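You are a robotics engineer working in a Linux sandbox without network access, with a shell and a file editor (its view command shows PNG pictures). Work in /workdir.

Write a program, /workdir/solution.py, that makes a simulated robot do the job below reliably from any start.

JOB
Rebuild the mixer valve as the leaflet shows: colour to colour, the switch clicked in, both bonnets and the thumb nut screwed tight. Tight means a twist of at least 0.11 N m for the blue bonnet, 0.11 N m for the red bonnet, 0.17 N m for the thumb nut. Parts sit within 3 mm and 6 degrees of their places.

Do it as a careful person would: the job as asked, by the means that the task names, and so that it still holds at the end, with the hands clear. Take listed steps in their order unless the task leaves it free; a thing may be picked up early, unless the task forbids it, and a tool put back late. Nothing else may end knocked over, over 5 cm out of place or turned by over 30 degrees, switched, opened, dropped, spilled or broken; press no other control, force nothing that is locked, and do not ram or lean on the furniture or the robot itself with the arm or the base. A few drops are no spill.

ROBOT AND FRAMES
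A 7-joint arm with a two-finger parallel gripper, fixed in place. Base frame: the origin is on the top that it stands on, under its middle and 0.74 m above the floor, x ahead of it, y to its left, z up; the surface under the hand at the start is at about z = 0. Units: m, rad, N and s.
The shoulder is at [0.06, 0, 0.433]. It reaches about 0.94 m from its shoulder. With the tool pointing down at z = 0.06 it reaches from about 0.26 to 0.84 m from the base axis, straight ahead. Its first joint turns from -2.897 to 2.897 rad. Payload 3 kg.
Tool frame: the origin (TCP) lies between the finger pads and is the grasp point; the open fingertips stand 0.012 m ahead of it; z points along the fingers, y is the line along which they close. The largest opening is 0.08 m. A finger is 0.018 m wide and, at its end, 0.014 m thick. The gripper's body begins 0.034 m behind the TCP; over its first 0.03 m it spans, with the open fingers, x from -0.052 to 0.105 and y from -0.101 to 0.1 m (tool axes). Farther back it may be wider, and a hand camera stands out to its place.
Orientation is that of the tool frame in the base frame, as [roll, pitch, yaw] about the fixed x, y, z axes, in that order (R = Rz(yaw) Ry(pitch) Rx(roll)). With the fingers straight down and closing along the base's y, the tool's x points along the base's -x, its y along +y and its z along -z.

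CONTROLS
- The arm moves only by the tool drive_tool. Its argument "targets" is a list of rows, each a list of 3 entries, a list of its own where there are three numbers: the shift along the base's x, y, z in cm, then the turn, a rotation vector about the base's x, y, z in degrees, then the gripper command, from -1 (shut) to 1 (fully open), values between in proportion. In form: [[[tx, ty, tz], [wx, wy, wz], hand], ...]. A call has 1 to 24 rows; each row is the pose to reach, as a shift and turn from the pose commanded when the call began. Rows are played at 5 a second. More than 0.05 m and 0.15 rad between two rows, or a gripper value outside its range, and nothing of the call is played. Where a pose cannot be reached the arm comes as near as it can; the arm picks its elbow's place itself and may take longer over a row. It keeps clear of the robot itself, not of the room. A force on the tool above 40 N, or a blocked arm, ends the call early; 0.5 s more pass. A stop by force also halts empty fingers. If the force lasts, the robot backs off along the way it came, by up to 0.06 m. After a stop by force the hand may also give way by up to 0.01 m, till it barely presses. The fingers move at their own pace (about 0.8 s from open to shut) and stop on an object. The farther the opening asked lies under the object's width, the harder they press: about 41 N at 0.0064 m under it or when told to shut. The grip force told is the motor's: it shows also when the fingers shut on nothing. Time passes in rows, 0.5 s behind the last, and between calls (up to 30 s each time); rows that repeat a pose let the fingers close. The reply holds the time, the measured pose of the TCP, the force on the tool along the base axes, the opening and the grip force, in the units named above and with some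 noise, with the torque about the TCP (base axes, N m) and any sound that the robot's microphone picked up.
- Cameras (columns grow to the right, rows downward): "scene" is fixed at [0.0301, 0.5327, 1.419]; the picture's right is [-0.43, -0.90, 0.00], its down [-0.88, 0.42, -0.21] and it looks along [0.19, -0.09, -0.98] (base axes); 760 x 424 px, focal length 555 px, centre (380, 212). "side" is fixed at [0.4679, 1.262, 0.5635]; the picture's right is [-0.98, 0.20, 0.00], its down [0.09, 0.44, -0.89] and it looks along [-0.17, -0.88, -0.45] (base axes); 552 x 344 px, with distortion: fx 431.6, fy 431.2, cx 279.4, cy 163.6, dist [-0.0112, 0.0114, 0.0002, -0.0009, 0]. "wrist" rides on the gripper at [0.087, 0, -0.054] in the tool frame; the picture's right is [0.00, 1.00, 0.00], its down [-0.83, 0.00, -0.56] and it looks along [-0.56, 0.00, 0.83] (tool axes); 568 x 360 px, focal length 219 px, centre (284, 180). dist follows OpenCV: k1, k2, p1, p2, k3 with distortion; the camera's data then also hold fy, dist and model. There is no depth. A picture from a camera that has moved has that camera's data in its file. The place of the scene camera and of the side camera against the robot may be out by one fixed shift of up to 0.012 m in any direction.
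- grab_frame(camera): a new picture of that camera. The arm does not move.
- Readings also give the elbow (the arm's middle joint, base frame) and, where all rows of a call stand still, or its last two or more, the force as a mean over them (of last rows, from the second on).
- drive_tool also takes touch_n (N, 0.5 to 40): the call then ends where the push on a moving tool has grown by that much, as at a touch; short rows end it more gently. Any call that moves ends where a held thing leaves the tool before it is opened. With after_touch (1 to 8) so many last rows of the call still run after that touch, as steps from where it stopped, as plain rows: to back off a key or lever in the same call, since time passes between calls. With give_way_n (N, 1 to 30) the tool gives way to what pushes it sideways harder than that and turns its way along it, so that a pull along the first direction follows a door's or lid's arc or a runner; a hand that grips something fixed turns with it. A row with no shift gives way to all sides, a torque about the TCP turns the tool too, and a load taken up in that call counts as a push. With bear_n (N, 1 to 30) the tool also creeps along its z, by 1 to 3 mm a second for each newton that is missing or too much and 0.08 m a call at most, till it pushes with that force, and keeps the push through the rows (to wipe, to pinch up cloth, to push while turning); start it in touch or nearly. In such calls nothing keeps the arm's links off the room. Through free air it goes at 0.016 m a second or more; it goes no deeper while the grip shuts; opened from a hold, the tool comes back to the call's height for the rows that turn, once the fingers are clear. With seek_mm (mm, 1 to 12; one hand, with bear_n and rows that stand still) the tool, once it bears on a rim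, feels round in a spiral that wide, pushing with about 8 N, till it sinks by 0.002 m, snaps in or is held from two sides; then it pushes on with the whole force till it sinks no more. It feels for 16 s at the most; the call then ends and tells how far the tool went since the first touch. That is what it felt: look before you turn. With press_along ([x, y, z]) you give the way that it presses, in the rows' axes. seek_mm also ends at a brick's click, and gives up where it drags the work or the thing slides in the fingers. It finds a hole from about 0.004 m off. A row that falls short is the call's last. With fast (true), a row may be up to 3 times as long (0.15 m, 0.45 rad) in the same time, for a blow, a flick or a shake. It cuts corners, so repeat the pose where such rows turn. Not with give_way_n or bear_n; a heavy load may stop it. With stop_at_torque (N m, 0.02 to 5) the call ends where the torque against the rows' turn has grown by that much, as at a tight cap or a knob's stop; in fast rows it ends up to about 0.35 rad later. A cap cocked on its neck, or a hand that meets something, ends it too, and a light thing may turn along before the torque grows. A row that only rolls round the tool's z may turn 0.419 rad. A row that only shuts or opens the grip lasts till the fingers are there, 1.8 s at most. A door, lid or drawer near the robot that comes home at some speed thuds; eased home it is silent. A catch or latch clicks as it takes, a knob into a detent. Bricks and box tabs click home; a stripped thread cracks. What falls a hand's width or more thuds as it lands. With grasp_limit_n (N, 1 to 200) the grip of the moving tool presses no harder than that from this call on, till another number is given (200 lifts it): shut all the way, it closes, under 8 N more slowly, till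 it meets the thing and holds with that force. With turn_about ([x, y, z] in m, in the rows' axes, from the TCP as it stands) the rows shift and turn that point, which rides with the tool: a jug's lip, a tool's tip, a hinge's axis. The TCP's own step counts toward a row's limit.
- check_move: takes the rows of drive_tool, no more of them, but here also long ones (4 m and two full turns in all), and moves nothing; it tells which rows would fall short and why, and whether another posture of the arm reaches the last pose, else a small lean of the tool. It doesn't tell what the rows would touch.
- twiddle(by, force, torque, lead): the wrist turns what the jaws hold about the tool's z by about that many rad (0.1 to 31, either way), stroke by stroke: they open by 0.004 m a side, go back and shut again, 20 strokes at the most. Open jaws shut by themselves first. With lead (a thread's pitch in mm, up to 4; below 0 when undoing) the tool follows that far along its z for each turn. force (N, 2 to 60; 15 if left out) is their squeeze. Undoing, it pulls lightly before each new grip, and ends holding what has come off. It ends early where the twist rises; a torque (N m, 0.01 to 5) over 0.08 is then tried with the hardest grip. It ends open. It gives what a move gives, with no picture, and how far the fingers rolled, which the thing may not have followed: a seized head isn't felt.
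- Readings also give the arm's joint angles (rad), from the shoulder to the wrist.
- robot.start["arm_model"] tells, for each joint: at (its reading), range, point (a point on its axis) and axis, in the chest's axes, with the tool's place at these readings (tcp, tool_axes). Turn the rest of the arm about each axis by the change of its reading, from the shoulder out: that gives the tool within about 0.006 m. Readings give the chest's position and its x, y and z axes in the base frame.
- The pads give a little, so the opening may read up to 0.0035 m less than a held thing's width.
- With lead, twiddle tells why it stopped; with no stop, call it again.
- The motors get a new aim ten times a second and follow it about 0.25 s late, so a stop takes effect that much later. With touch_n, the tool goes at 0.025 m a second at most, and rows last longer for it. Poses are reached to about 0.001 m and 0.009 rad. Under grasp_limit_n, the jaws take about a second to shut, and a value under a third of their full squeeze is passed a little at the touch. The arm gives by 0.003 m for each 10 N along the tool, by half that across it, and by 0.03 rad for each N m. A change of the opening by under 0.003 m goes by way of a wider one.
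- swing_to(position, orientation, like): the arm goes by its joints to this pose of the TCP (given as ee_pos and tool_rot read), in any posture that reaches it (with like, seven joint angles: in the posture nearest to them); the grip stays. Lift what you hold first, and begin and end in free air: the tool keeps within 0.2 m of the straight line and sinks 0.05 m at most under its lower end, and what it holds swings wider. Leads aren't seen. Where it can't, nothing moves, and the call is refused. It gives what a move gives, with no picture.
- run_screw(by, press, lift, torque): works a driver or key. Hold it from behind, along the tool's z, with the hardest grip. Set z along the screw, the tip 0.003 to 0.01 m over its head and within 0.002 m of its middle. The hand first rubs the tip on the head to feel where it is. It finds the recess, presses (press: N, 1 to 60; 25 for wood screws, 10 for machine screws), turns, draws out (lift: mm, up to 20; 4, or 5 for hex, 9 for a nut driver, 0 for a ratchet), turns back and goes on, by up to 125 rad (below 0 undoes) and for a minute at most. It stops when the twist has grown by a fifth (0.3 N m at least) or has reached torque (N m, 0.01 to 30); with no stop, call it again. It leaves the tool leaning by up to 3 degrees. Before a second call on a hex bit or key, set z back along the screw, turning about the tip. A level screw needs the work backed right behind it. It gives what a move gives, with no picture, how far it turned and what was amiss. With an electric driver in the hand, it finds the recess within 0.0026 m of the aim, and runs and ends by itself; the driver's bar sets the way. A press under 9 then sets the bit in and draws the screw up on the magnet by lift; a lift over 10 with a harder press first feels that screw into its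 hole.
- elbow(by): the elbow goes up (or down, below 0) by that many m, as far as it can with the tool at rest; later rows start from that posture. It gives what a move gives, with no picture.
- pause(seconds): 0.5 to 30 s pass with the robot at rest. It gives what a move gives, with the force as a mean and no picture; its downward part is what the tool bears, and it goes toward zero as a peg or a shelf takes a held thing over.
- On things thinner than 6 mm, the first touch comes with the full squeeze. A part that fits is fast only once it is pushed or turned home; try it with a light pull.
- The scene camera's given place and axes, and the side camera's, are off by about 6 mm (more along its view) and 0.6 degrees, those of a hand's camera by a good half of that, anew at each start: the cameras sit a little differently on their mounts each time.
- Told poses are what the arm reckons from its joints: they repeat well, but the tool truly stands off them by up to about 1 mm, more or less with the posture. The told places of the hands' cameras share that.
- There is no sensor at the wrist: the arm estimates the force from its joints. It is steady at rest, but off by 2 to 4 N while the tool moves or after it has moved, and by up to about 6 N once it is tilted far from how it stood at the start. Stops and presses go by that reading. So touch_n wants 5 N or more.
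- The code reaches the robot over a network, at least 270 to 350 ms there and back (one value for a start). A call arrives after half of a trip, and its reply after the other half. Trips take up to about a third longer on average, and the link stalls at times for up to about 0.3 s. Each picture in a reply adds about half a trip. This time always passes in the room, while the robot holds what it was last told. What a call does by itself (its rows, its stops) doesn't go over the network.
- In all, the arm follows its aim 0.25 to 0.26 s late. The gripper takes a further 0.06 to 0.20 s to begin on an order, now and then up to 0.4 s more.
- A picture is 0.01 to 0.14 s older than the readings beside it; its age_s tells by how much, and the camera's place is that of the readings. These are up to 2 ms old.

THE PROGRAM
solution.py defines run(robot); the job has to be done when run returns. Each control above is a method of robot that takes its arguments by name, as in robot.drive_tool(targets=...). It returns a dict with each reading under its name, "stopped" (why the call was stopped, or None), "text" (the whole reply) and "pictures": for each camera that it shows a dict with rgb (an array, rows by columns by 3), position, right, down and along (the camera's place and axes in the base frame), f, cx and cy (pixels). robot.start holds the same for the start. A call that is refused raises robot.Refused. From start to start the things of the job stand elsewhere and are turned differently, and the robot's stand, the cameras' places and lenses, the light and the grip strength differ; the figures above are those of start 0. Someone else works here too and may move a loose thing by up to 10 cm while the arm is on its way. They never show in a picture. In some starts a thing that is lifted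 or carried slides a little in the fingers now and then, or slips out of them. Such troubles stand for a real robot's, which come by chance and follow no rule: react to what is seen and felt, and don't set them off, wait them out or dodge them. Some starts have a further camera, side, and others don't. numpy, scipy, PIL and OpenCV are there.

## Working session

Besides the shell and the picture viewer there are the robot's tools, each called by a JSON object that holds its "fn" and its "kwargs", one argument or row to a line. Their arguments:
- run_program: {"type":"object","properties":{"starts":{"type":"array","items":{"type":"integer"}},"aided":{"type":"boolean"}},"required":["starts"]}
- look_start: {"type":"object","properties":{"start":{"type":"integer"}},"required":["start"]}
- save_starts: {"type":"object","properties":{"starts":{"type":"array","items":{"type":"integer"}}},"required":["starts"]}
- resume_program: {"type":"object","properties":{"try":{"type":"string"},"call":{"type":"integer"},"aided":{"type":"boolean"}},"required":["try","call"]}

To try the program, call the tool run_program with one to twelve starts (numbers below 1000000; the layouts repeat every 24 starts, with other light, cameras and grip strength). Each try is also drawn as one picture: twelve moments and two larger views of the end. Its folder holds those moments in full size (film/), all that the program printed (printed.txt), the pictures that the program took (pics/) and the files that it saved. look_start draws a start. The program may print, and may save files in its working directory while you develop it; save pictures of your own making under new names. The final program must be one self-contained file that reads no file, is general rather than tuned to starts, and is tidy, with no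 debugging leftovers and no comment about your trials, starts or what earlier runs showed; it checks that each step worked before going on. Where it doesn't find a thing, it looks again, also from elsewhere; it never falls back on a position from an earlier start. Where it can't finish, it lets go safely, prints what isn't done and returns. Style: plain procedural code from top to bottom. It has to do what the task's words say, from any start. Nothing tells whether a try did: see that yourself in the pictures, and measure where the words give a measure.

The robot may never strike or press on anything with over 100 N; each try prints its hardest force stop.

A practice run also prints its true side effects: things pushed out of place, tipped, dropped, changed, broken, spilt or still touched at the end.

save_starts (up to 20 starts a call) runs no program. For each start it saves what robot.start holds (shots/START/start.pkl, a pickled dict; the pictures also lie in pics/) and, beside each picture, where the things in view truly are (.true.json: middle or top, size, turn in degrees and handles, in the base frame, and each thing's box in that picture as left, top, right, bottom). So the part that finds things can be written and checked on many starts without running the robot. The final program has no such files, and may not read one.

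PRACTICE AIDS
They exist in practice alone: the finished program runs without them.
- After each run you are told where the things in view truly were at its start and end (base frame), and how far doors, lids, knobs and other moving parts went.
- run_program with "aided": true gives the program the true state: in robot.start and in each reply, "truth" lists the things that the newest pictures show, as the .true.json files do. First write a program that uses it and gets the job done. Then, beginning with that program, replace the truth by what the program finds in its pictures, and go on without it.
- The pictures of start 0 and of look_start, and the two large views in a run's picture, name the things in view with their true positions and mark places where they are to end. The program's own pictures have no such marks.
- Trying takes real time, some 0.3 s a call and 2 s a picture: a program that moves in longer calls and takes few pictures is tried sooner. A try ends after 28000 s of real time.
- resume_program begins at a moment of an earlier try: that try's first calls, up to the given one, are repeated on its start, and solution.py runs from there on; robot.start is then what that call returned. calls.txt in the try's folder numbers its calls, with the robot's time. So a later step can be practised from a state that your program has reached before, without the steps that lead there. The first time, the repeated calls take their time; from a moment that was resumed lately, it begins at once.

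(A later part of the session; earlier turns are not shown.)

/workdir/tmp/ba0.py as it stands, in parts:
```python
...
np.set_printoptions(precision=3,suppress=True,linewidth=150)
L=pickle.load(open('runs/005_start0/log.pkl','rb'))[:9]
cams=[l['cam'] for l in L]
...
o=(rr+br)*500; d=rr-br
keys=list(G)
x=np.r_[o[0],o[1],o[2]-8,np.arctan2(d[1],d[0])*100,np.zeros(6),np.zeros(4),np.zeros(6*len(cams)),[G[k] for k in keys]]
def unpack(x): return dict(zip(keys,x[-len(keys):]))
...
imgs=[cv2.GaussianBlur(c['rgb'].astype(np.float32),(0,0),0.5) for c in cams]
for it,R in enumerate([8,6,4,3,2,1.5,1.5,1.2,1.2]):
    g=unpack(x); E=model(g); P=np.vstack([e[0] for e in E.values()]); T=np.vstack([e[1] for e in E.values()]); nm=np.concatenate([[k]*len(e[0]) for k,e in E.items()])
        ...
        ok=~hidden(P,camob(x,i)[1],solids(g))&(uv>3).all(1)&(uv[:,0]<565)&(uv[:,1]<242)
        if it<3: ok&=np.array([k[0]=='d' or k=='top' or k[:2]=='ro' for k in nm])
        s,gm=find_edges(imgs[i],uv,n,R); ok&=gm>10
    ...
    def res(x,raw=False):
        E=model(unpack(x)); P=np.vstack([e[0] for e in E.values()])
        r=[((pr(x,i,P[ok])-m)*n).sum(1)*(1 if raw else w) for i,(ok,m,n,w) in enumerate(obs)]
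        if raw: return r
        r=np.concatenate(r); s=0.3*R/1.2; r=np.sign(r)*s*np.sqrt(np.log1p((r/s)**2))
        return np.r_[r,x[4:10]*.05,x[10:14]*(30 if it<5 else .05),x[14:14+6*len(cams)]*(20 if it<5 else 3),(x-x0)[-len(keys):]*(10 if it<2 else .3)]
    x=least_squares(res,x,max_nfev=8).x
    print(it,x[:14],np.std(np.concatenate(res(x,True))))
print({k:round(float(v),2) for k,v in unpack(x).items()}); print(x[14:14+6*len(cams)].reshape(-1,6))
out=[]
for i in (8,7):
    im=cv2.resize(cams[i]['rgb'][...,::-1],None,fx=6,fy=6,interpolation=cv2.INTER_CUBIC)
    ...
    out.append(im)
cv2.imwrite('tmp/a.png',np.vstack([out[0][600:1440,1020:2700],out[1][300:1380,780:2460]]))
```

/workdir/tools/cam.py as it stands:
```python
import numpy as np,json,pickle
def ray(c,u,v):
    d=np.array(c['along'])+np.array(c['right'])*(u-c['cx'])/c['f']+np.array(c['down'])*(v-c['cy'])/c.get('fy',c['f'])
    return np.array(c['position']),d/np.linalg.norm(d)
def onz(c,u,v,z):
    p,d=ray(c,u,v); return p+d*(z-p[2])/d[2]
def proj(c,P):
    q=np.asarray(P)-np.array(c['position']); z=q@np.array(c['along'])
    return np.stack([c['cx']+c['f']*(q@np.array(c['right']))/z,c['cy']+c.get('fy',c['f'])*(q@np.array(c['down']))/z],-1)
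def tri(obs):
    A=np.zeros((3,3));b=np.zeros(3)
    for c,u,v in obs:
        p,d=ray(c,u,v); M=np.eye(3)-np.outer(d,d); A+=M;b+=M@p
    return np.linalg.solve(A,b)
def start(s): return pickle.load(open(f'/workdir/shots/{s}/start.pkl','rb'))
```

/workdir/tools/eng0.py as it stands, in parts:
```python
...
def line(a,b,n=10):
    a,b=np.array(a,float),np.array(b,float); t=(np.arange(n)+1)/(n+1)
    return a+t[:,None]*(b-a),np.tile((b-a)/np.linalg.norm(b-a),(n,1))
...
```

{"fn": "run_program", "kwargs": {
  "starts": [7]
}}

```text
start 7: the program ran to its end; ended at 66 s after 38 calls; force stops 2, the hardest at 48 N; side effects: none; picture: runs/007_start7/film.png
truly, at the start (base frame, m): ceramic sleeve middle [0.644, 0.248, 0.015], turned 176.0 degrees; white piston middle [0.701, 0.252, 0.009], turned 145.0 degrees; flow spring middle [0.78, 0.2, 0.009], turned 180.0 degrees; steel core middle [0.649, 0.155, 0.015], turned 158.0 degrees; brass tube middle [0.795, 0.095, 0.019], turned 178.0 degrees; blue coil middle [0.719, 0.012, 0.016], turned -173.0 degrees; ceramic sleeve middle [0.479, 0.12, 0.015], turned 145.0 degrees; white piston middle [0.425, 0.283, 0.009], turned 153.0 degrees; flow spring middle [0.263, 0.226, 0.009], turned -174.0 degrees; steel core middle [0.45, 0.232, 0.015], turned -157.0 degrees; brass tube middle [0.338, 0.209, 0.019], turned 171.0 degrees; red coil middle [0.389, 0.04, 0.016], turned 162.0 degrees; steel yoke middle [0.77, -0.052, 0.009], turned 175.0 degrees; cola tile middle [0.362, 0.126, 0.014], turned -178.0 degrees; blue bonnet middle [0.735, 0.19, 0.02], turned 151.0 degrees; red bonnet middle [0.525, 0.276, 0.02], turned -171.0 degrees
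truly, at the end (base frame, m): ceramic sleeve middle [0.644, 0.248, 0.015], turned 176.0 degrees; white piston middle [0.701, 0.252, 0.009], turned 145.0 degrees; flow spring middle [0.78, 0.2, 0.009], turned 180.0 degrees; steel core middle [0.649, 0.155, 0.015], turned 158.0 degrees; brass tube middle [0.795, 0.095, 0.019], turned 178.0 degrees; blue coil middle [0.719, 0.012, 0.016], turned -173.0 degrees; ceramic sleeve middle [0.479, 0.12, 0.015], turned 145.0 degrees; white piston middle [0.425, 0.283, 0.009], turned 153.0 degrees; flow spring middle [0.263, 0.226, 0.009], turned -174.0 degrees; steel core middle [0.45, 0.232, 0.015], turned -157.0 degrees; brass tube middle [0.338, 0.209, 0.019], turned 171.0 degrees; red coil middle [0.389, 0.04, 0.016], turned 162.0 degrees; steel yoke middle [0.77, -0.052, 0.009], turned 175.0 degrees; cola tile middle [0.362, 0.126, 0.014], turned -178.0 degrees; blue bonnet middle [0.735, 0.19, 0.02], turned 151.0 degrees; red bonnet middle [0.525, 0.276, 0.02], turned -171.0 degrees
g as the tool got
0.2 0.08 [ 0.0983 -0.0569  0.1593] [-0.496 -0.101 -0.031  2.719  0.     0.925 -3.147] [-2.1, 0.8, 1.4] [10.6891 19.1272 -0.0232]
CHECK {'stopped': None, 'text': 'every row is in reach', 'every row is in reach': '', 'pictures': {}}
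STOP stopped in row 1: the force on the tool changed by as much as was asked; the commanded pose now lies on the row's line, as far along as the tool got
0.15 0.04 [ 0.1417 -0.0819  0.1994] [-0.496 -0.098 -0.031  2.716  0.     0.93  -3.147] [-2.1, 0.0, 0.1] [10.5339 18.9521  0.0096]
CHECK {'stopped': None, 'text': 'every row is in reach', 'every row is in reach': '', 'pictures': {}}
STOP stopped in row 1: the force on the tool changed by as much as was asked; the commanded pose now lies on the row's line, as far along as the tool got
0.125 0.03 [ 0.1631 -0.0944  0.2095] [-0.494 -0.099 -0.033  2.716 -0.002  0.93  -3.142] [-2.7, 0.4, 2.4] [10.7689 18.8172  0.0176]
STOP stopped in row 2: the force on the tool passed its limit at 40 N (the readings are from after the stop); the commanded pose is now the measured one
ik [-0.1748 -0.5043 -0.      2.7989  0.0001  0.847  -0.0002] 0.0
swung [-0.169 -0.501 -0.003  2.796 -0.003  0.848  0.002] [ 0.0006  0.0003 -0.0002] None 4.9 5.3
ik [-0.1748  0.2797 -0.      2.633  -0.0001  1.0142 -0.0001] 0.0
swung [-0.164  0.279 -0.01   2.634  0.002  1.012 -0.002] [-0.0002 -0.0001 -0.0002] None 2.7 2.4
CHECK {'stopped': None, 'text': 'every row is in reach', 'every row is in reach': '', 'pictures': {}}
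0.2 0.08 [-0.0003  0.0002  0.0003] [-0.162  0.475 -0.007  2.71   0.007  0.74  -0.005] [-0.9, -0.2, -2.5] [-0.0097  0.0831  0.0274]
CHECK {'stopped': None, 'text': 'every row is in reach', 'every row is in reach': '', 'pictures': {}}
0.15 0.04 [0.0004 0.0001 0.0002] [-0.164  0.623 -0.005  2.773  0.012  0.529 -0.007] [0.1, 0.8, -2.9] [-0.0097  0.0831  0.0274]
CHECK {'stopped': None, 'text': "would fall short: row 1 (row 1: the arm would meet the robot's body; short by 0.003 m and 0.0 rad; no clear posture reaches the last pose from here; it does with the tool turned by [-0.105, 0.209, 0.14] rad about the base axes)", 'would fall short': "row 1 (row 1: the arm would meet the robot's body; short by 0.003 m and 0.0 rad; no clear posture reaches the last pose from here; it does with the tool turned by [-0.105, 0.209, 0.14] rad about the base axes)", 'pictures': {}}
0.125 0.03 [ 0.0033 -0.0007  0.0012] [-0.164  0.668 -0.003  2.808  0.012  0.449 -0.009] [0.3, 1.0, -1.8] [-0.0097  0.0831  0.0274]
```

```bash
cd /workdir; head -c 4500 runs/007_start7/printed.txt | cut -c1-330; python3 - <<'E'
import cv2,pickle,numpy as np
L=pickle.load(open('runs/007_start7/log.pkl','rb'))
ims=[l['cam']['rgb'][...,::-1] for l in L]
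S=[i for i in ims if i.shape[0]==344]
W=cv2.resize(ims[-2],(552,344))
cv2.imwrite('tmp/a.png',np.vstack([np.hstack(S[:3]),np.hstack(S[3:]+[W])]))
E
```

```text
[-0.1562  0.6709  0.4363]
[0.3149 0.3639 0.2271]
ik [0.9598 0.0266 0.     2.585  0.0002 0.53   1.5374] 0.0
swung [ 0.897  0.03   0.063  2.583 -0.009  0.531  1.55 ] [ 0.0002  0.0005 -0.0002] None 1.4 1.7
time_s: 1.7
ee_pos: [0.3151, 0.3644, 0.2498]
tool_rot: [-3.14, 0.003, 2.559]
contact_force: [-0.6, 0.3, -0.5]
ft_torque: [-0.12, -0.12, 0.15]
grip_width: 0.0799
grip_force: 0.1
joint angles: [0.897, 0.03, 0.063, 2.583, -0.009, 0.531, 1.55]
elbow: [0.1129, 0.075, 0.747]
chest position: [0.0001, 0.0, 0.4329]
chest axes: [[1.0, 0.0, 0.0], [0.0, 1.0, 0.0], [0.0, 0.0, 1.0]]
ik [ 0.9599  0.0268  0.      2.5848  0.0002  0.53   -3.175 ] 0.0
swung [ 0.728  0.028  0.23   2.587 -0.009  0.525 -3.17 ] [-0.0002  0.0002 -0.0004] None 5.6 8.0
ik [ 0.9598  0.0268  0.      2.5847  0.0002  0.53   -1.6043] 0.0
swung [ 0.738  0.03   0.22   2.583 -0.017  0.531 -1.588] [-0.      0.0001 -0.0004] None 2.7 3.7
ik [0.9075 1.0235 0.     1.4749 0.     0.0324 0.0001] 0.0
swung [ 0.909  1.025  0.002  1.471  0.016  0.037 -0.019] [-0.0001  0.0004  0.    ] None 2.8 3.8
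CHECK {'stopped': None, 'text': 'every row is in reach', 'every row is in reach': '', 'pictures': {}}
0.84 0.08 [-0.0002 -0.0005  0.0004] [ 0.915  1.342 -0.01   1.047  0.016  0.143 -0.003] [-0.9, 0.3, 0.5] [ 0.1303 -0.0071  0.2802]
CHECK {'stopped': None, 'text': 'every row is in reach', 'every row is in reach': '', 'pictures': {}}
0.85 0.07 [ 0.0007 -0.0001 -0.0003] [ 0.908  1.438  0.002  0.894  0.012  0.194 -0.017] [-2.7, -2.7, -0.9] [-0.278   0.1219 -0.2256]
CHECK {'stopped': None, 'text': 'every row is in reach', 'every row is in reach': '', 'pictures': {}}
0.86 0.06 [-0.0009  0.     -0.0001] [ 0.915  1.564 -0.014  0.674  0.014  0.297  0.003] [-0.5, -1.8, 0.0] [ 0.1625 -0.1517  0.1573]
ik [-0.5237 -0.5042 -0.      2.7988  0.0001  0.847  -3.1417] 0.0
swung [-0.522 -0.506  0.     2.8   -0.003  0.845 -3.138] [0.0003 0.0004 0.0003] None 4.4 5.3
ik [-0.5238  0.2798  0.      2.6329  0.      1.0142 -3.1416] 0.0
swung [-0.497 -0.098 -0.03   2.716  0.002  0.929 -3.149] [ 0.0553 -0.032   0.0893] the force on the tool passed its limit at 48 N (the readings are from after the stop); the commanded pose is now the measured one 2.4 2.0
CHECK {'stopped': None, 'text': 'every row is in reach', 'every row is in reach': '', 'pictures': {}}
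STOP stopped in row 1: the force on the tool changed by as much as was asked; the commanded pose now lies on the row's line, as far along as the tool got
0.2 0.08 [ 0.0983 -0.0569  0.1593] [-0.496 -0.101 -0.031  2.719  0.     0.925 -3.147] [-2.1, 0.8, 1.4] [10.6891 19.1272 -0.0232]
CHECK {'stopped': None, 'text': 'every row is in reach', 'every row is in reach': '', 'pictures': {}}
STOP stopped in row 1: the force on the tool changed by as much as was asked; the commanded pose now lies on the row's line, as far along as the tool got
0.15 0.04 [ 0.1417 -0.0819  0.1994] [-0.496 -0.098 -0.031  2.716  0.     0.93  -3.147] [-2.1, 0.0, 0.1] [10.5339 18.9521  0.0096]
CHECK {'stopped': None, 'text': 'every row is in reach', 'every row is in reach': '', 'pictures': {}}
STOP stopped in row 1: the force on the tool changed by as much as was asked; the commanded pose now lies on the row's line, as far along as the tool got
0.125 0.03 [ 0.1631 -0.0944  0.2095] [-0.494 -0.099 -0.033  2.716 -0.002  0.93  -3.142] [-2.7, 0.4, 2.4] [10.7689 18.8172  0.0176]
STOP stopped in row 2: the force on the tool passed its limit at 40 N (the readings are from after the stop); the commanded pose is now the measured one
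ik [-0.1748 -0.5043 -0.      2.7989  0.0001  0.847  -0.0002] 0.0
swung [-0.169 -0.501 -0.003  2.796 -0.003  0.848  0.002] [ 0.0006  0.0003 -0.0002] None 4.9 5.3
ik [-0.1748  0.2797 -0.      2.633  -0.0001  1.0142 -0.0001] 0.0
swung [-0.164  0.279 -0.01   2.634  0.002  1.012 -0.002] [-0.0002 -0.0001 -0.0002] None 2.7 2.4
CHECK {'stopped': None, 'text': 'every row is in reach', 'every row is in reach': '', 'pictures': {}}
0.2 0.08 [-0.0003  0.0002  0.0003] [-0.162  0.475 -0.007  2.71   0.007  0.74  -0.005] [-0.9, -0.2, -2.5] [-0.0097  0.0831  0.0274]
CHECK {'stopped': None, 'text': 'every row is in reach', 'every row is in reach': '', 'pictures': {}}
0.15 0.04 [0.0004 0.0001 0.0002] [-0.164  0.623 -0.005  2.773  0.012  0.529 -0.007] [0.1, 0.8, -2.9] [-0.0097  0.0831  0.0274]
CHECK {'stopped': None, 'text': "would fall short: row 1 (row 1: the arm would meet the robot's body; short by 0.003 m and 0.0 rad; no clear posture reaches the last pose from here; it does with the tool turned 
```

View /workdir/tmp/a.png

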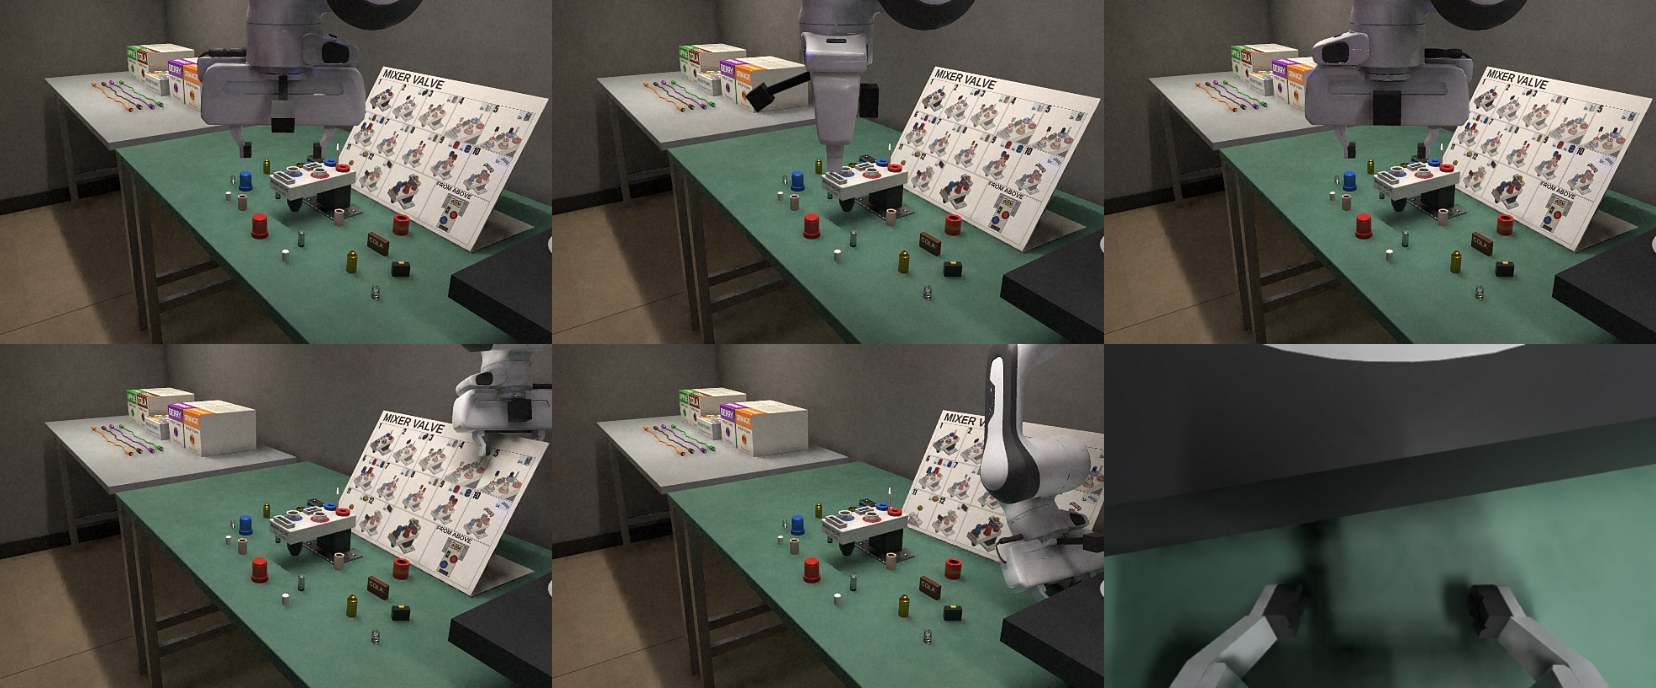

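```bash
cd /workdir; python3 - <<'E'
import cv2,pickle,numpy as np,sys
sys.path.insert(0,'tools'); from cam import *
L=pickle.load(open('runs/007_start7/log.pkl','rb'))
out=[]
for l,ax in ((L[1],0),(L[2],1)):
    c=l['cam']; s=0.0003
    a,b=np.meshgrid(np.arange(-.135,.135,s),np.arange(-.2,.03,s))
    T=np.zeros(a.shape+(3,)); T[...,ax]=a; T[...,2]=b
    uv=proj(c,T@l['R'].T+l['p']).astype(np.float32)
    im=cv2.remap(c['rgb'][...,::-1].copy(),uv[...,0],uv[...,1],cv2.INTER_CUBIC); im=(255*(im/255)**.6).astype(np.uint8)
    for v in range(-120,130,20):
        x=int((v/1000+.135)/s); cv2.line(im,(x,0),(x,999),(0,255,255) if v==0 else (200,120,0),1); cv2.putText(im,str(v),(x+2,12),0,.45,(0,255,255),1)
    for v in range(-180,30,20):
        y=int((v/1000+.2)/s); cv2.line(im,(0,y),(999,y),(200,120,0),1); cv2.putText(im,str(v),(0,y-2),0,.45,(0,255,255),1)
    out.append(im); print(l['R'].T@(c['position']-l['p']))
cv2.imwrite('tmp/a.png',np.hstack(out))
E
```

```text
[ 1.74189039e-04 -5.62322445e-01 -1.85804676e-01]
[-0.56186983  0.00191462 -0.18782528]
```

View /workdir/tmp/a.png

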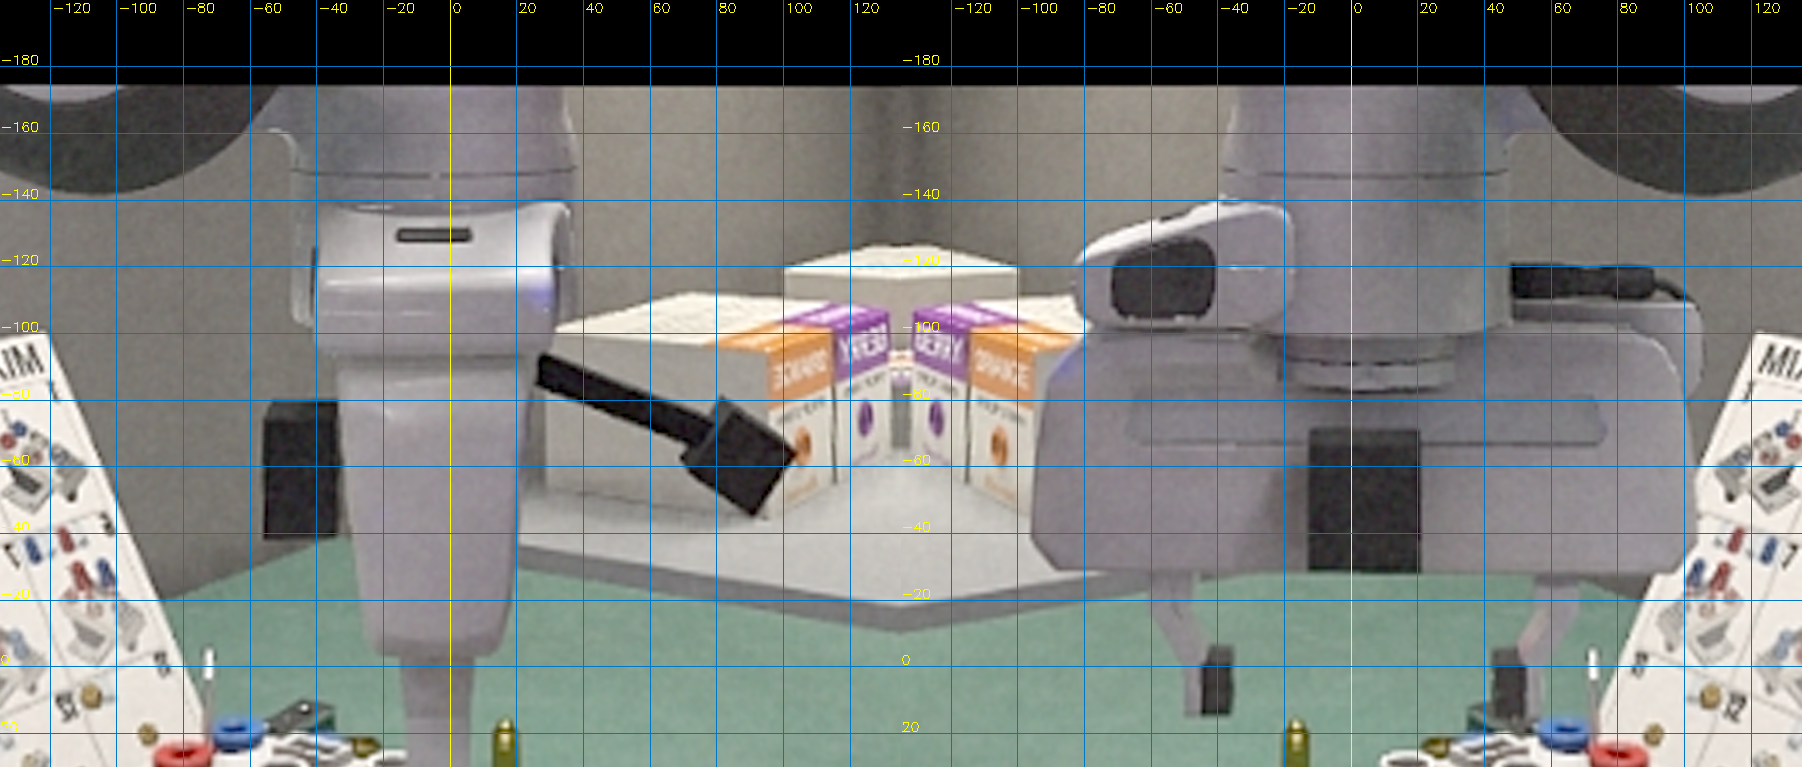

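```bash
cd /workdir
python3 - <<'E'
import re
s=open('tmp/ba0.py').read()
s=s.replace("L=pickle.load(open('runs/005_start0/log.pkl','rb'))[:9]","L=pickle.load(open('runs/005_start0/log.pkl','rb'))[:9]+pickle.load(open('runs/006_start0/log.pkl','rb'))[:15]")
s=s.replace("x=np.r_[o[0],o[1],o[2]-8,np.arctan2(d[1],d[0])*100,np.zeros(6)","G.update({'w': 37.39, 'yr': 21.33, 'yf': -142.51, 'rx': 19.4, 'rz': 7.19, 'ro': 14.73, 'ri': 6.65,'dr': 19.15,'nz': 10.76,'sz': 6.52, 'ty': -132.83,'tz': 7.99,'H':26});x=np.r_[408.5,297.5,88,-236,np.zeros(6)")
s=s.replace("    x=least_squares(res,x,max_nfev=8).x","""    for _ in range(3):
        r0=res(x); J=np.array([(res(x+np.eye(len(x))[k]*1e-3)-r0)/1e-3 for k in range(len(x))]).T
        W=np.ones(len(r0)); m=sum(len(o[1]) for o in obs); W[:m]=1/(1+(r0[:m]/(0.25*R))**2)
        x=x-np.linalg.solve(J.T@(J*W[:,None]),J.T@(W*r0))""")
s=s.replace("s=0.3*R/1.2; r=np.sign(r)*s*np.sqrt(np.log1p((r/s)**2))","pass")
s=s.replace("(30 if it<5 else .05)","(100 if it<7 else .05)").replace("(20 if it<5 else 3)","(20 if it<4 else 2)")
s=s.replace("    print(it,x[:14]","    if it==6: print({k:round(float(v),2) for k,v in unpack(x).items()}); print(x[14:14+6*len(cams)].reshape(-1,6).std(0))\n    print(it,x[:14]")
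s=s.replace("print(x[14:14+6*len(cams)].reshape(-1,6))\n","print(x[14:14+6*len(cams)].reshape(-1,6).std(0))\n")
s=s.replace("for i in (8,7):","for i in (17,21):").replace("out[0][600:1440,1020:2700],out[1][300:1380,780:2460]","out[0][400:1440,800:2700],out[1][400:1440,800:2700]")
open('tmp/ba1.py','w').write(s)
E
time python3 tmp/ba1.py
```

```text
[0.394 0.284 0.099] [0.422 0.311 0.098] [0.357 0.327 0.092] [0.352 0.38  0.093] [0.408 0.298 0.145] [0.397 0.259 0.093]
0 [ 408.832  297.95    94.108 -235.764    1.316    3.185   -6.233    0.84    -0.347   -0.426   -0.       0.001   -0.       0.001] 2.1975615013418177
1 [ 408.918  297.932   97.257 -235.751    1.389    4.816   -9.051    0.899   -0.376   -0.417   -0.       0.       0.       0.001] 1.3885633000808362
2 [ 409.079  297.767   98.161 -235.749    1.25     5.3    -10.493    0.873   -0.303   -0.396   -0.      -0.       0.       0.001] 1.0728586939041589
3 [ 409.198  297.65    97.983 -235.753    1.287    4.569   -9.912    0.787   -0.322   -0.405    0.       0.001   -0.      -0.001] 1.1401862658031474
4 [ 409.094  297.729   90.973 -235.691    1.36     0.263   -4.014    0.675   -0.337   -0.473    0.       0.001   -0.      -0.   ] 0.7857835623876667
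5 [ 409.176  297.651   91.745 -235.71     1.327    0.543   -4.731    0.636   -0.328   -0.444    0.       0.      -0.      -0.   ] 0.6330386968059588
{'w': 37.65, 'yr': 21.57, 'yf': -144.03, 'rx': 19.57, 'rz': 7.2, 'ro': 14.88, 'ri': 6.69, 'n1x': 17.05, 'n1y': -58.2, 'n2x': -17.1, 'n2y': -100.34, 'dr': 19.35, 'dz': 0.22, 'no': 12.98, 'ni': 10.06, 'nz': 10.78, 'sx': -21.81, 'sy': -48.13, 'sw': 8.99, 'sl': 16.88, 'sz': 5.66, 'ty': -133.09, 'tw': 24.96, 'tl': 8.16, 'tz': 7.2, 'wall': 1.95, 'H': 28.26}
[0.103 0.108 0.227 0.079 0.065 0.123]
6 [ 409.192  297.631   92.21  -235.728    1.336    0.74    -5.1      0.613   -0.336   -0.423    0.       0.      -0.      -0.   ] 0.6147778372523346
7 [ 409.221  297.591   92.345 -235.73     1.313    0.909   -5.641    0.092   -0.324   -0.406    0.002    1.334    0.476   -0.287] 0.5387612559369939
8 [ 409.223  297.591   92.888 -235.714    1.311    1.208   -6.039    0.026   -0.296   -0.413    0.058    1.489    0.38    -0.339] 0.5208465967452839
{'w': 37.6, 'yr': 21.56, 'yf': -144.09, 'rx': 19.58, 'rz': 7.15, 'ro': 14.89, 'ri': 6.67, 'n1x': 17.04, 'n1y': -58.21, 'n2x': -17.12, 'n2y': -100.38, 'dr': 19.36, 'dz': 0.1, 'no': 13.06, 'ni': 10.04, 'nz': 10.71, 'sx': -21.88, 'sy': -48.18, 'sw': 9.13, 'sl': 16.91, 'sz': 6.03, 'ty': -133.24, 'tw': 25.12, 'tl': 8.24, 'tz': 7.44, 'wall': 2.27, 'H': 28.46}
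[0.084 0.09  0.224 0.072 0.075 0.107]
real	0m15.076s
user	0m17.887s
sys	0m0.256s
```

View /workdir/tmp/a.png

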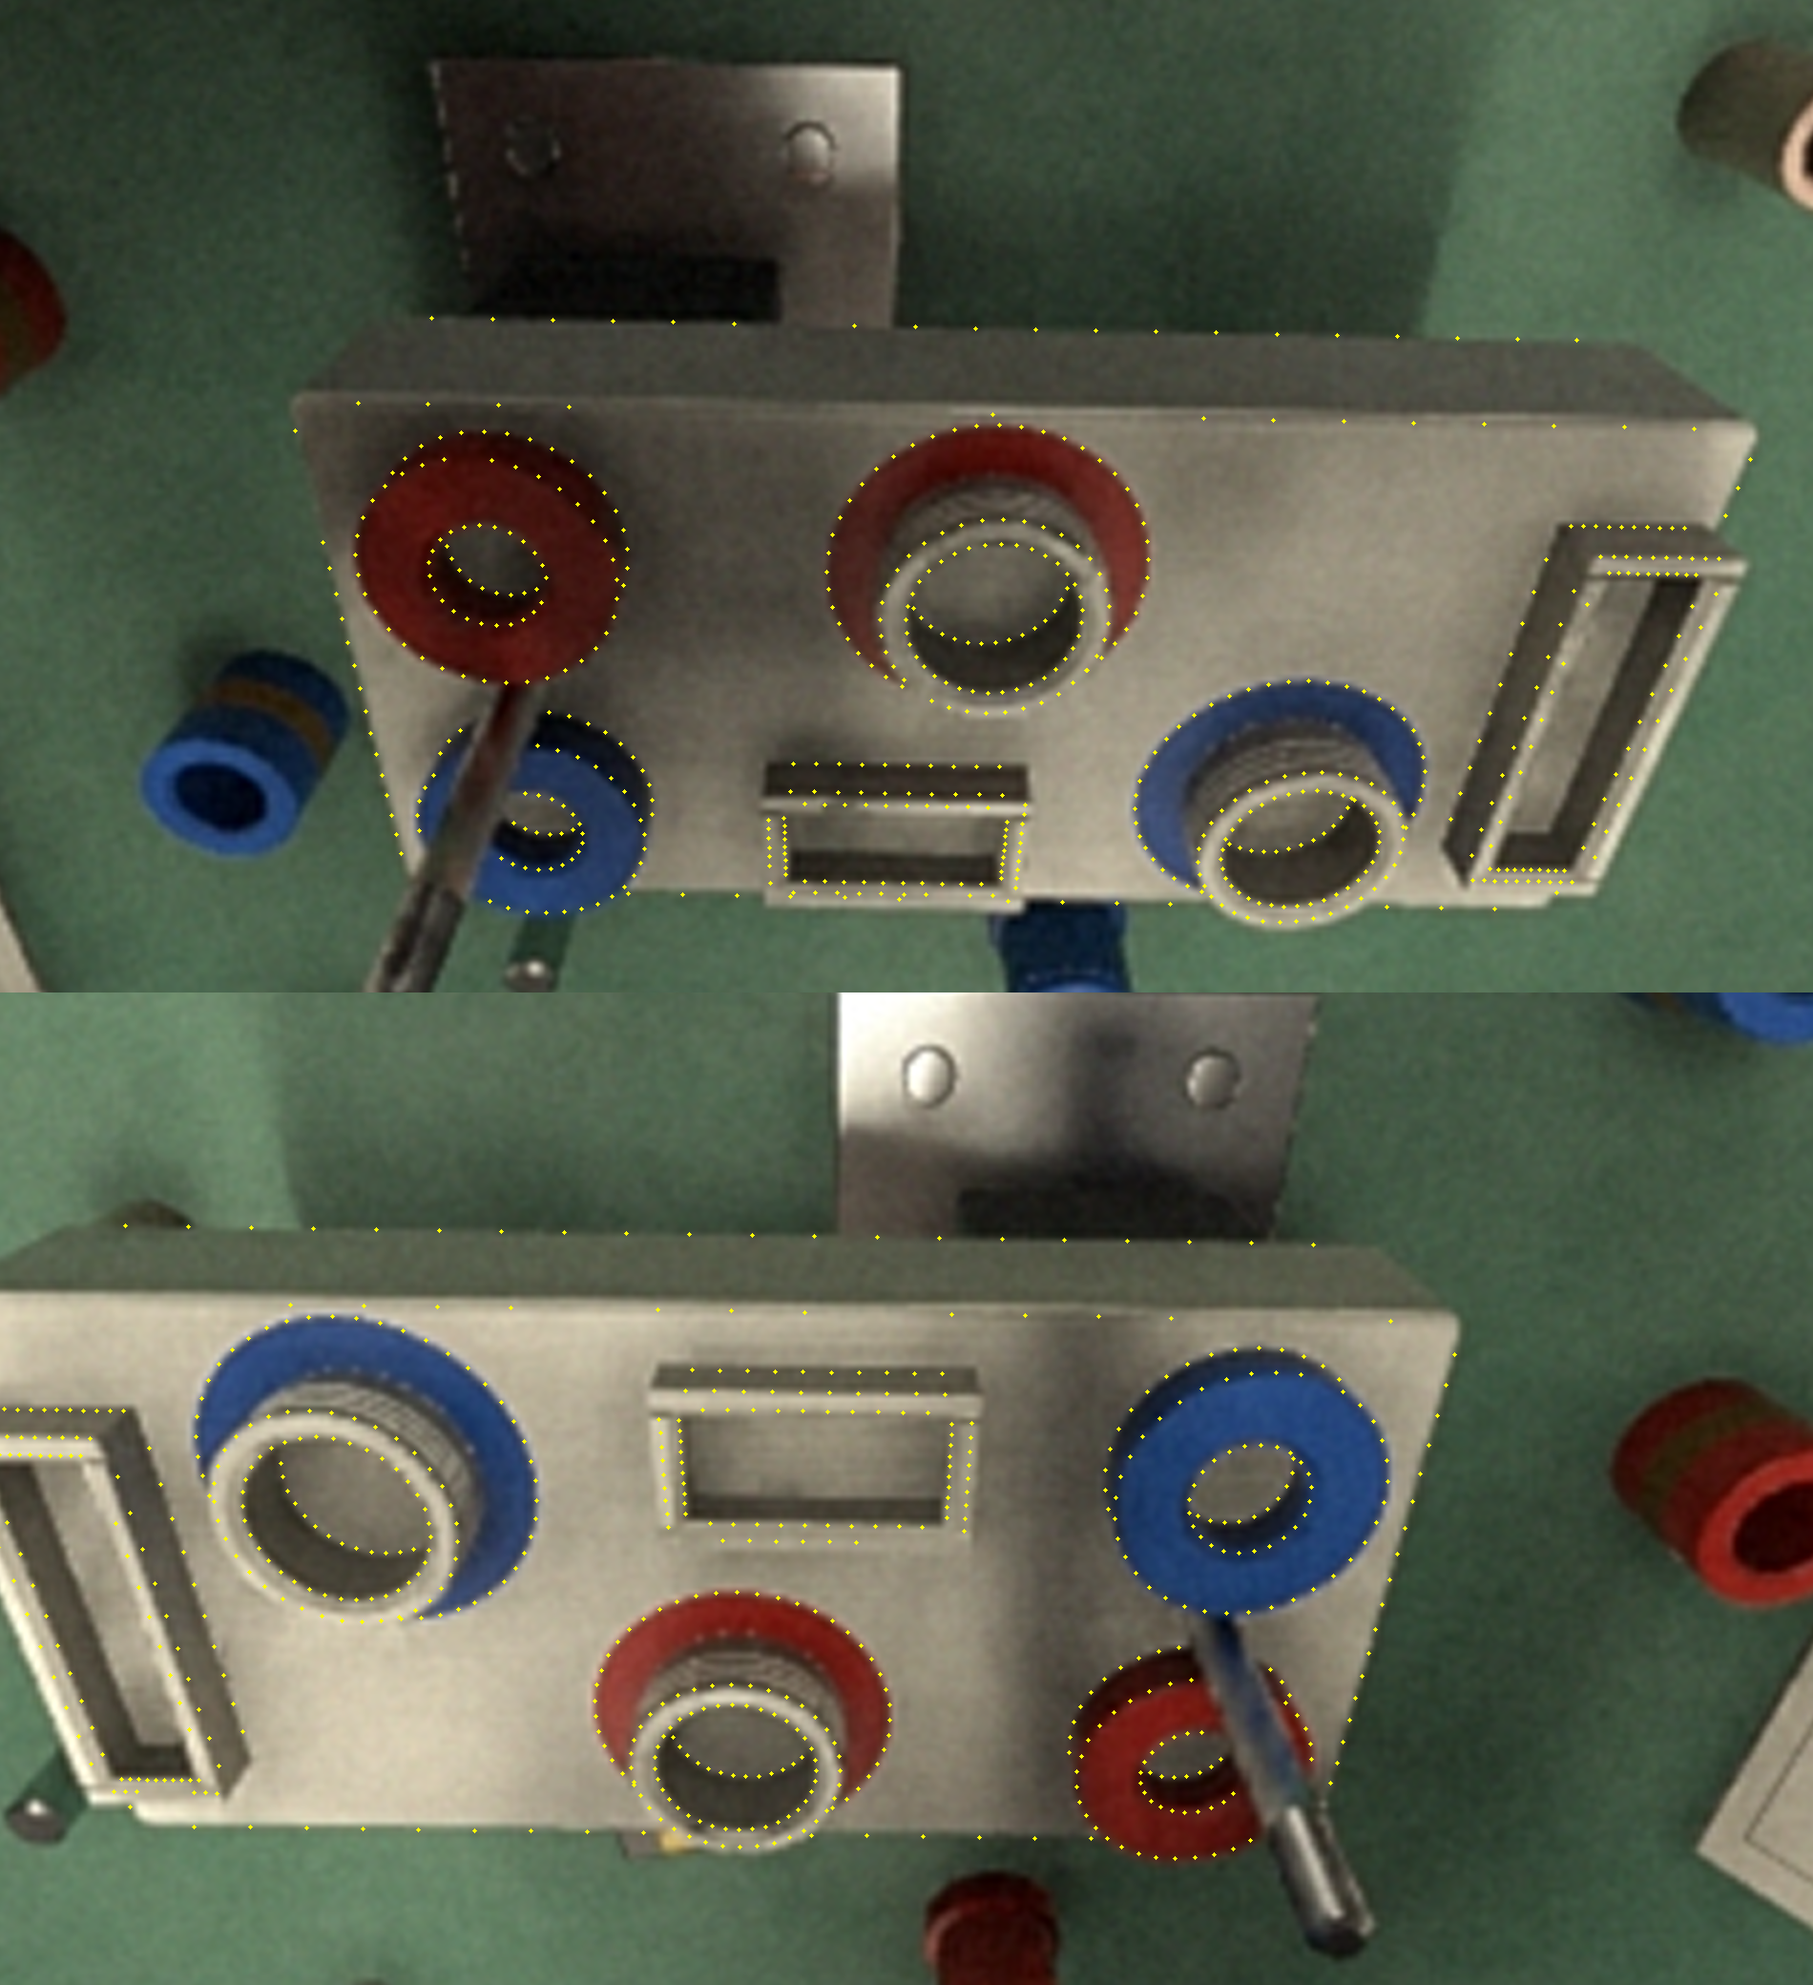

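```bash
cd /workdir; python3 - <<'E'
s=open('tmp/ba1.py').read()
i=s.index("G.update("); j=s.index("np.zeros(4)",i)
s=s[:i]+"G.update(w=38,yr=22,yf=-144,rx=19.5,rz=8,ro=15,ri=6.8,n1x=17,n1y=-58,n2x=-17,n2y=-100,dr=19.3,nz=12,ni=10.2,no=13,sx=-22,sy=-48,sw=9.5,sl=17.3,sz=8,ty=-133,tw=25.3,tl=8.5,tz=10,H=26);x=np.r_[409.2,297.63,91.7,-235.72,1.33,.54,-4.7,.63,-.33,-.43,"+s[j:]
s=s.replace("[8,6,4,3,2,1.5,1.5,1.2,1.2]","[2,2,2,1.5,1.2,1,1,1,1]").replace("if it<3: ok&=","if it<0: ok&=").replace("(10 if it<2 else .3)","(10 if it<1 else .3)").replace("(20 if it<4 else 2)","2")
s=s.replace("np.r_[r,x[4:10]*.05,","np.r_[r,(x[2]-92)*5,x[4:10]*.05,")
s=s.replace("out[0][400:1440,800:2700],out[1][400:1440,800:2700]","out[0][750:1400,1000:2700],out[1][650:1350,700:2400]")
open('tmp/ba2.py','w').write(s)
E
time python3 tmp/ba2.py
```

```text
[0.394 0.284 0.099] [0.422 0.311 0.098] [0.357 0.327 0.092] [0.352 0.38  0.093] [0.408 0.298 0.145] [0.397 0.259 0.093]
0 [ 409.112  297.639   92.    -235.734    1.343    1.096   -5.005    0.76    -0.346   -0.425    0.       0.001   -0.       0.   ] 0.7066293245371654
1 [ 409.222  297.567   92.    -235.715    1.279    0.671   -4.77     0.632   -0.319   -0.442    0.       0.      -0.       0.   ] 0.6642265931609836
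2 [ 409.225  297.608   92.    -235.697    1.259    0.504   -4.753    0.553   -0.302   -0.453    0.       0.      -0.       0.   ] 0.6626645286011981
3 [ 409.221  297.623   92.    -235.773    1.319    0.365   -4.704    0.491   -0.339   -0.385    0.       0.      -0.       0.   ] 0.5613553014668248
4 [ 409.189  297.648   92.    -235.837    1.377    0.159   -4.572    0.403   -0.373   -0.341    0.       0.      -0.      -0.   ] 0.49424908081587726
5 [ 409.176  297.676   92.    -235.842    1.398    0.052   -4.492    0.361   -0.382   -0.348    0.       0.      -0.      -0.   ] 0.46446998100745035
{'w': 37.39, 'yr': 21.47, 'yf': -143.68, 'rx': 19.54, 'rz': 6.98, 'ro': 14.88, 'ri': 6.65, 'n1x': 17.03, 'n1y': -58.09, 'n2x': -17.04, 'n2y': -100.18, 'dr': 19.32, 'dz': 0.01, 'no': 13.09, 'ni': 9.99, 'nz': 10.54, 'sx': -22.06, 'sy': -48.07, 'sw': 9.45, 'sl': 17.47, 'sz': 6.46, 'ty': -133.19, 'tw': 25.51, 'tl': 8.51, 'tz': 7.7, 'wall': 3.02, 'H': 28.89}
[0.053 0.069 0.145 0.059 0.054 0.081]
6 [ 409.17   297.68    92.    -235.845    1.388    0.005   -4.458    0.344   -0.377   -0.35     0.       0.      -0.      -0.   ] 0.4572656145275719
7 [ 409.181  297.686   92.    -235.81     1.374    0.151   -5.027   -0.172   -0.343   -0.378    0.055    1.345    0.699   -0.231] 0.4524274922308669
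8 [ 409.191  297.68    92.    -235.798    1.372    0.179   -5.107   -0.253   -0.333   -0.391    0.075    1.562    0.761   -0.27 ] 0.4523025229901047
{'w': 37.37, 'yr': 21.45, 'yf': -143.65, 'rx': 19.53, 'rz': 6.98, 'ro': 14.88, 'ri': 6.64, 'n1x': 17.03, 'n1y': -58.08, 'n2x': -17.04, 'n2y': -100.17, 'dr': 19.32, 'dz': -0.01, 'no': 13.1, 'ni': 9.99, 'nz': 10.54, 'sx': -22.05, 'sy': -48.05, 'sw': 9.46, 'sl': 17.47, 'sz': 6.44, 'ty': -133.17, 'tw': 25.51, 'tl': 8.51, 'tz': 7.72, 'wall': 3.02, 'H': 28.77}
[0.046 0.072 0.151 0.061 0.044 0.078]
real	0m14.869s
user	0m17.813s
sys	0m0.248s
```

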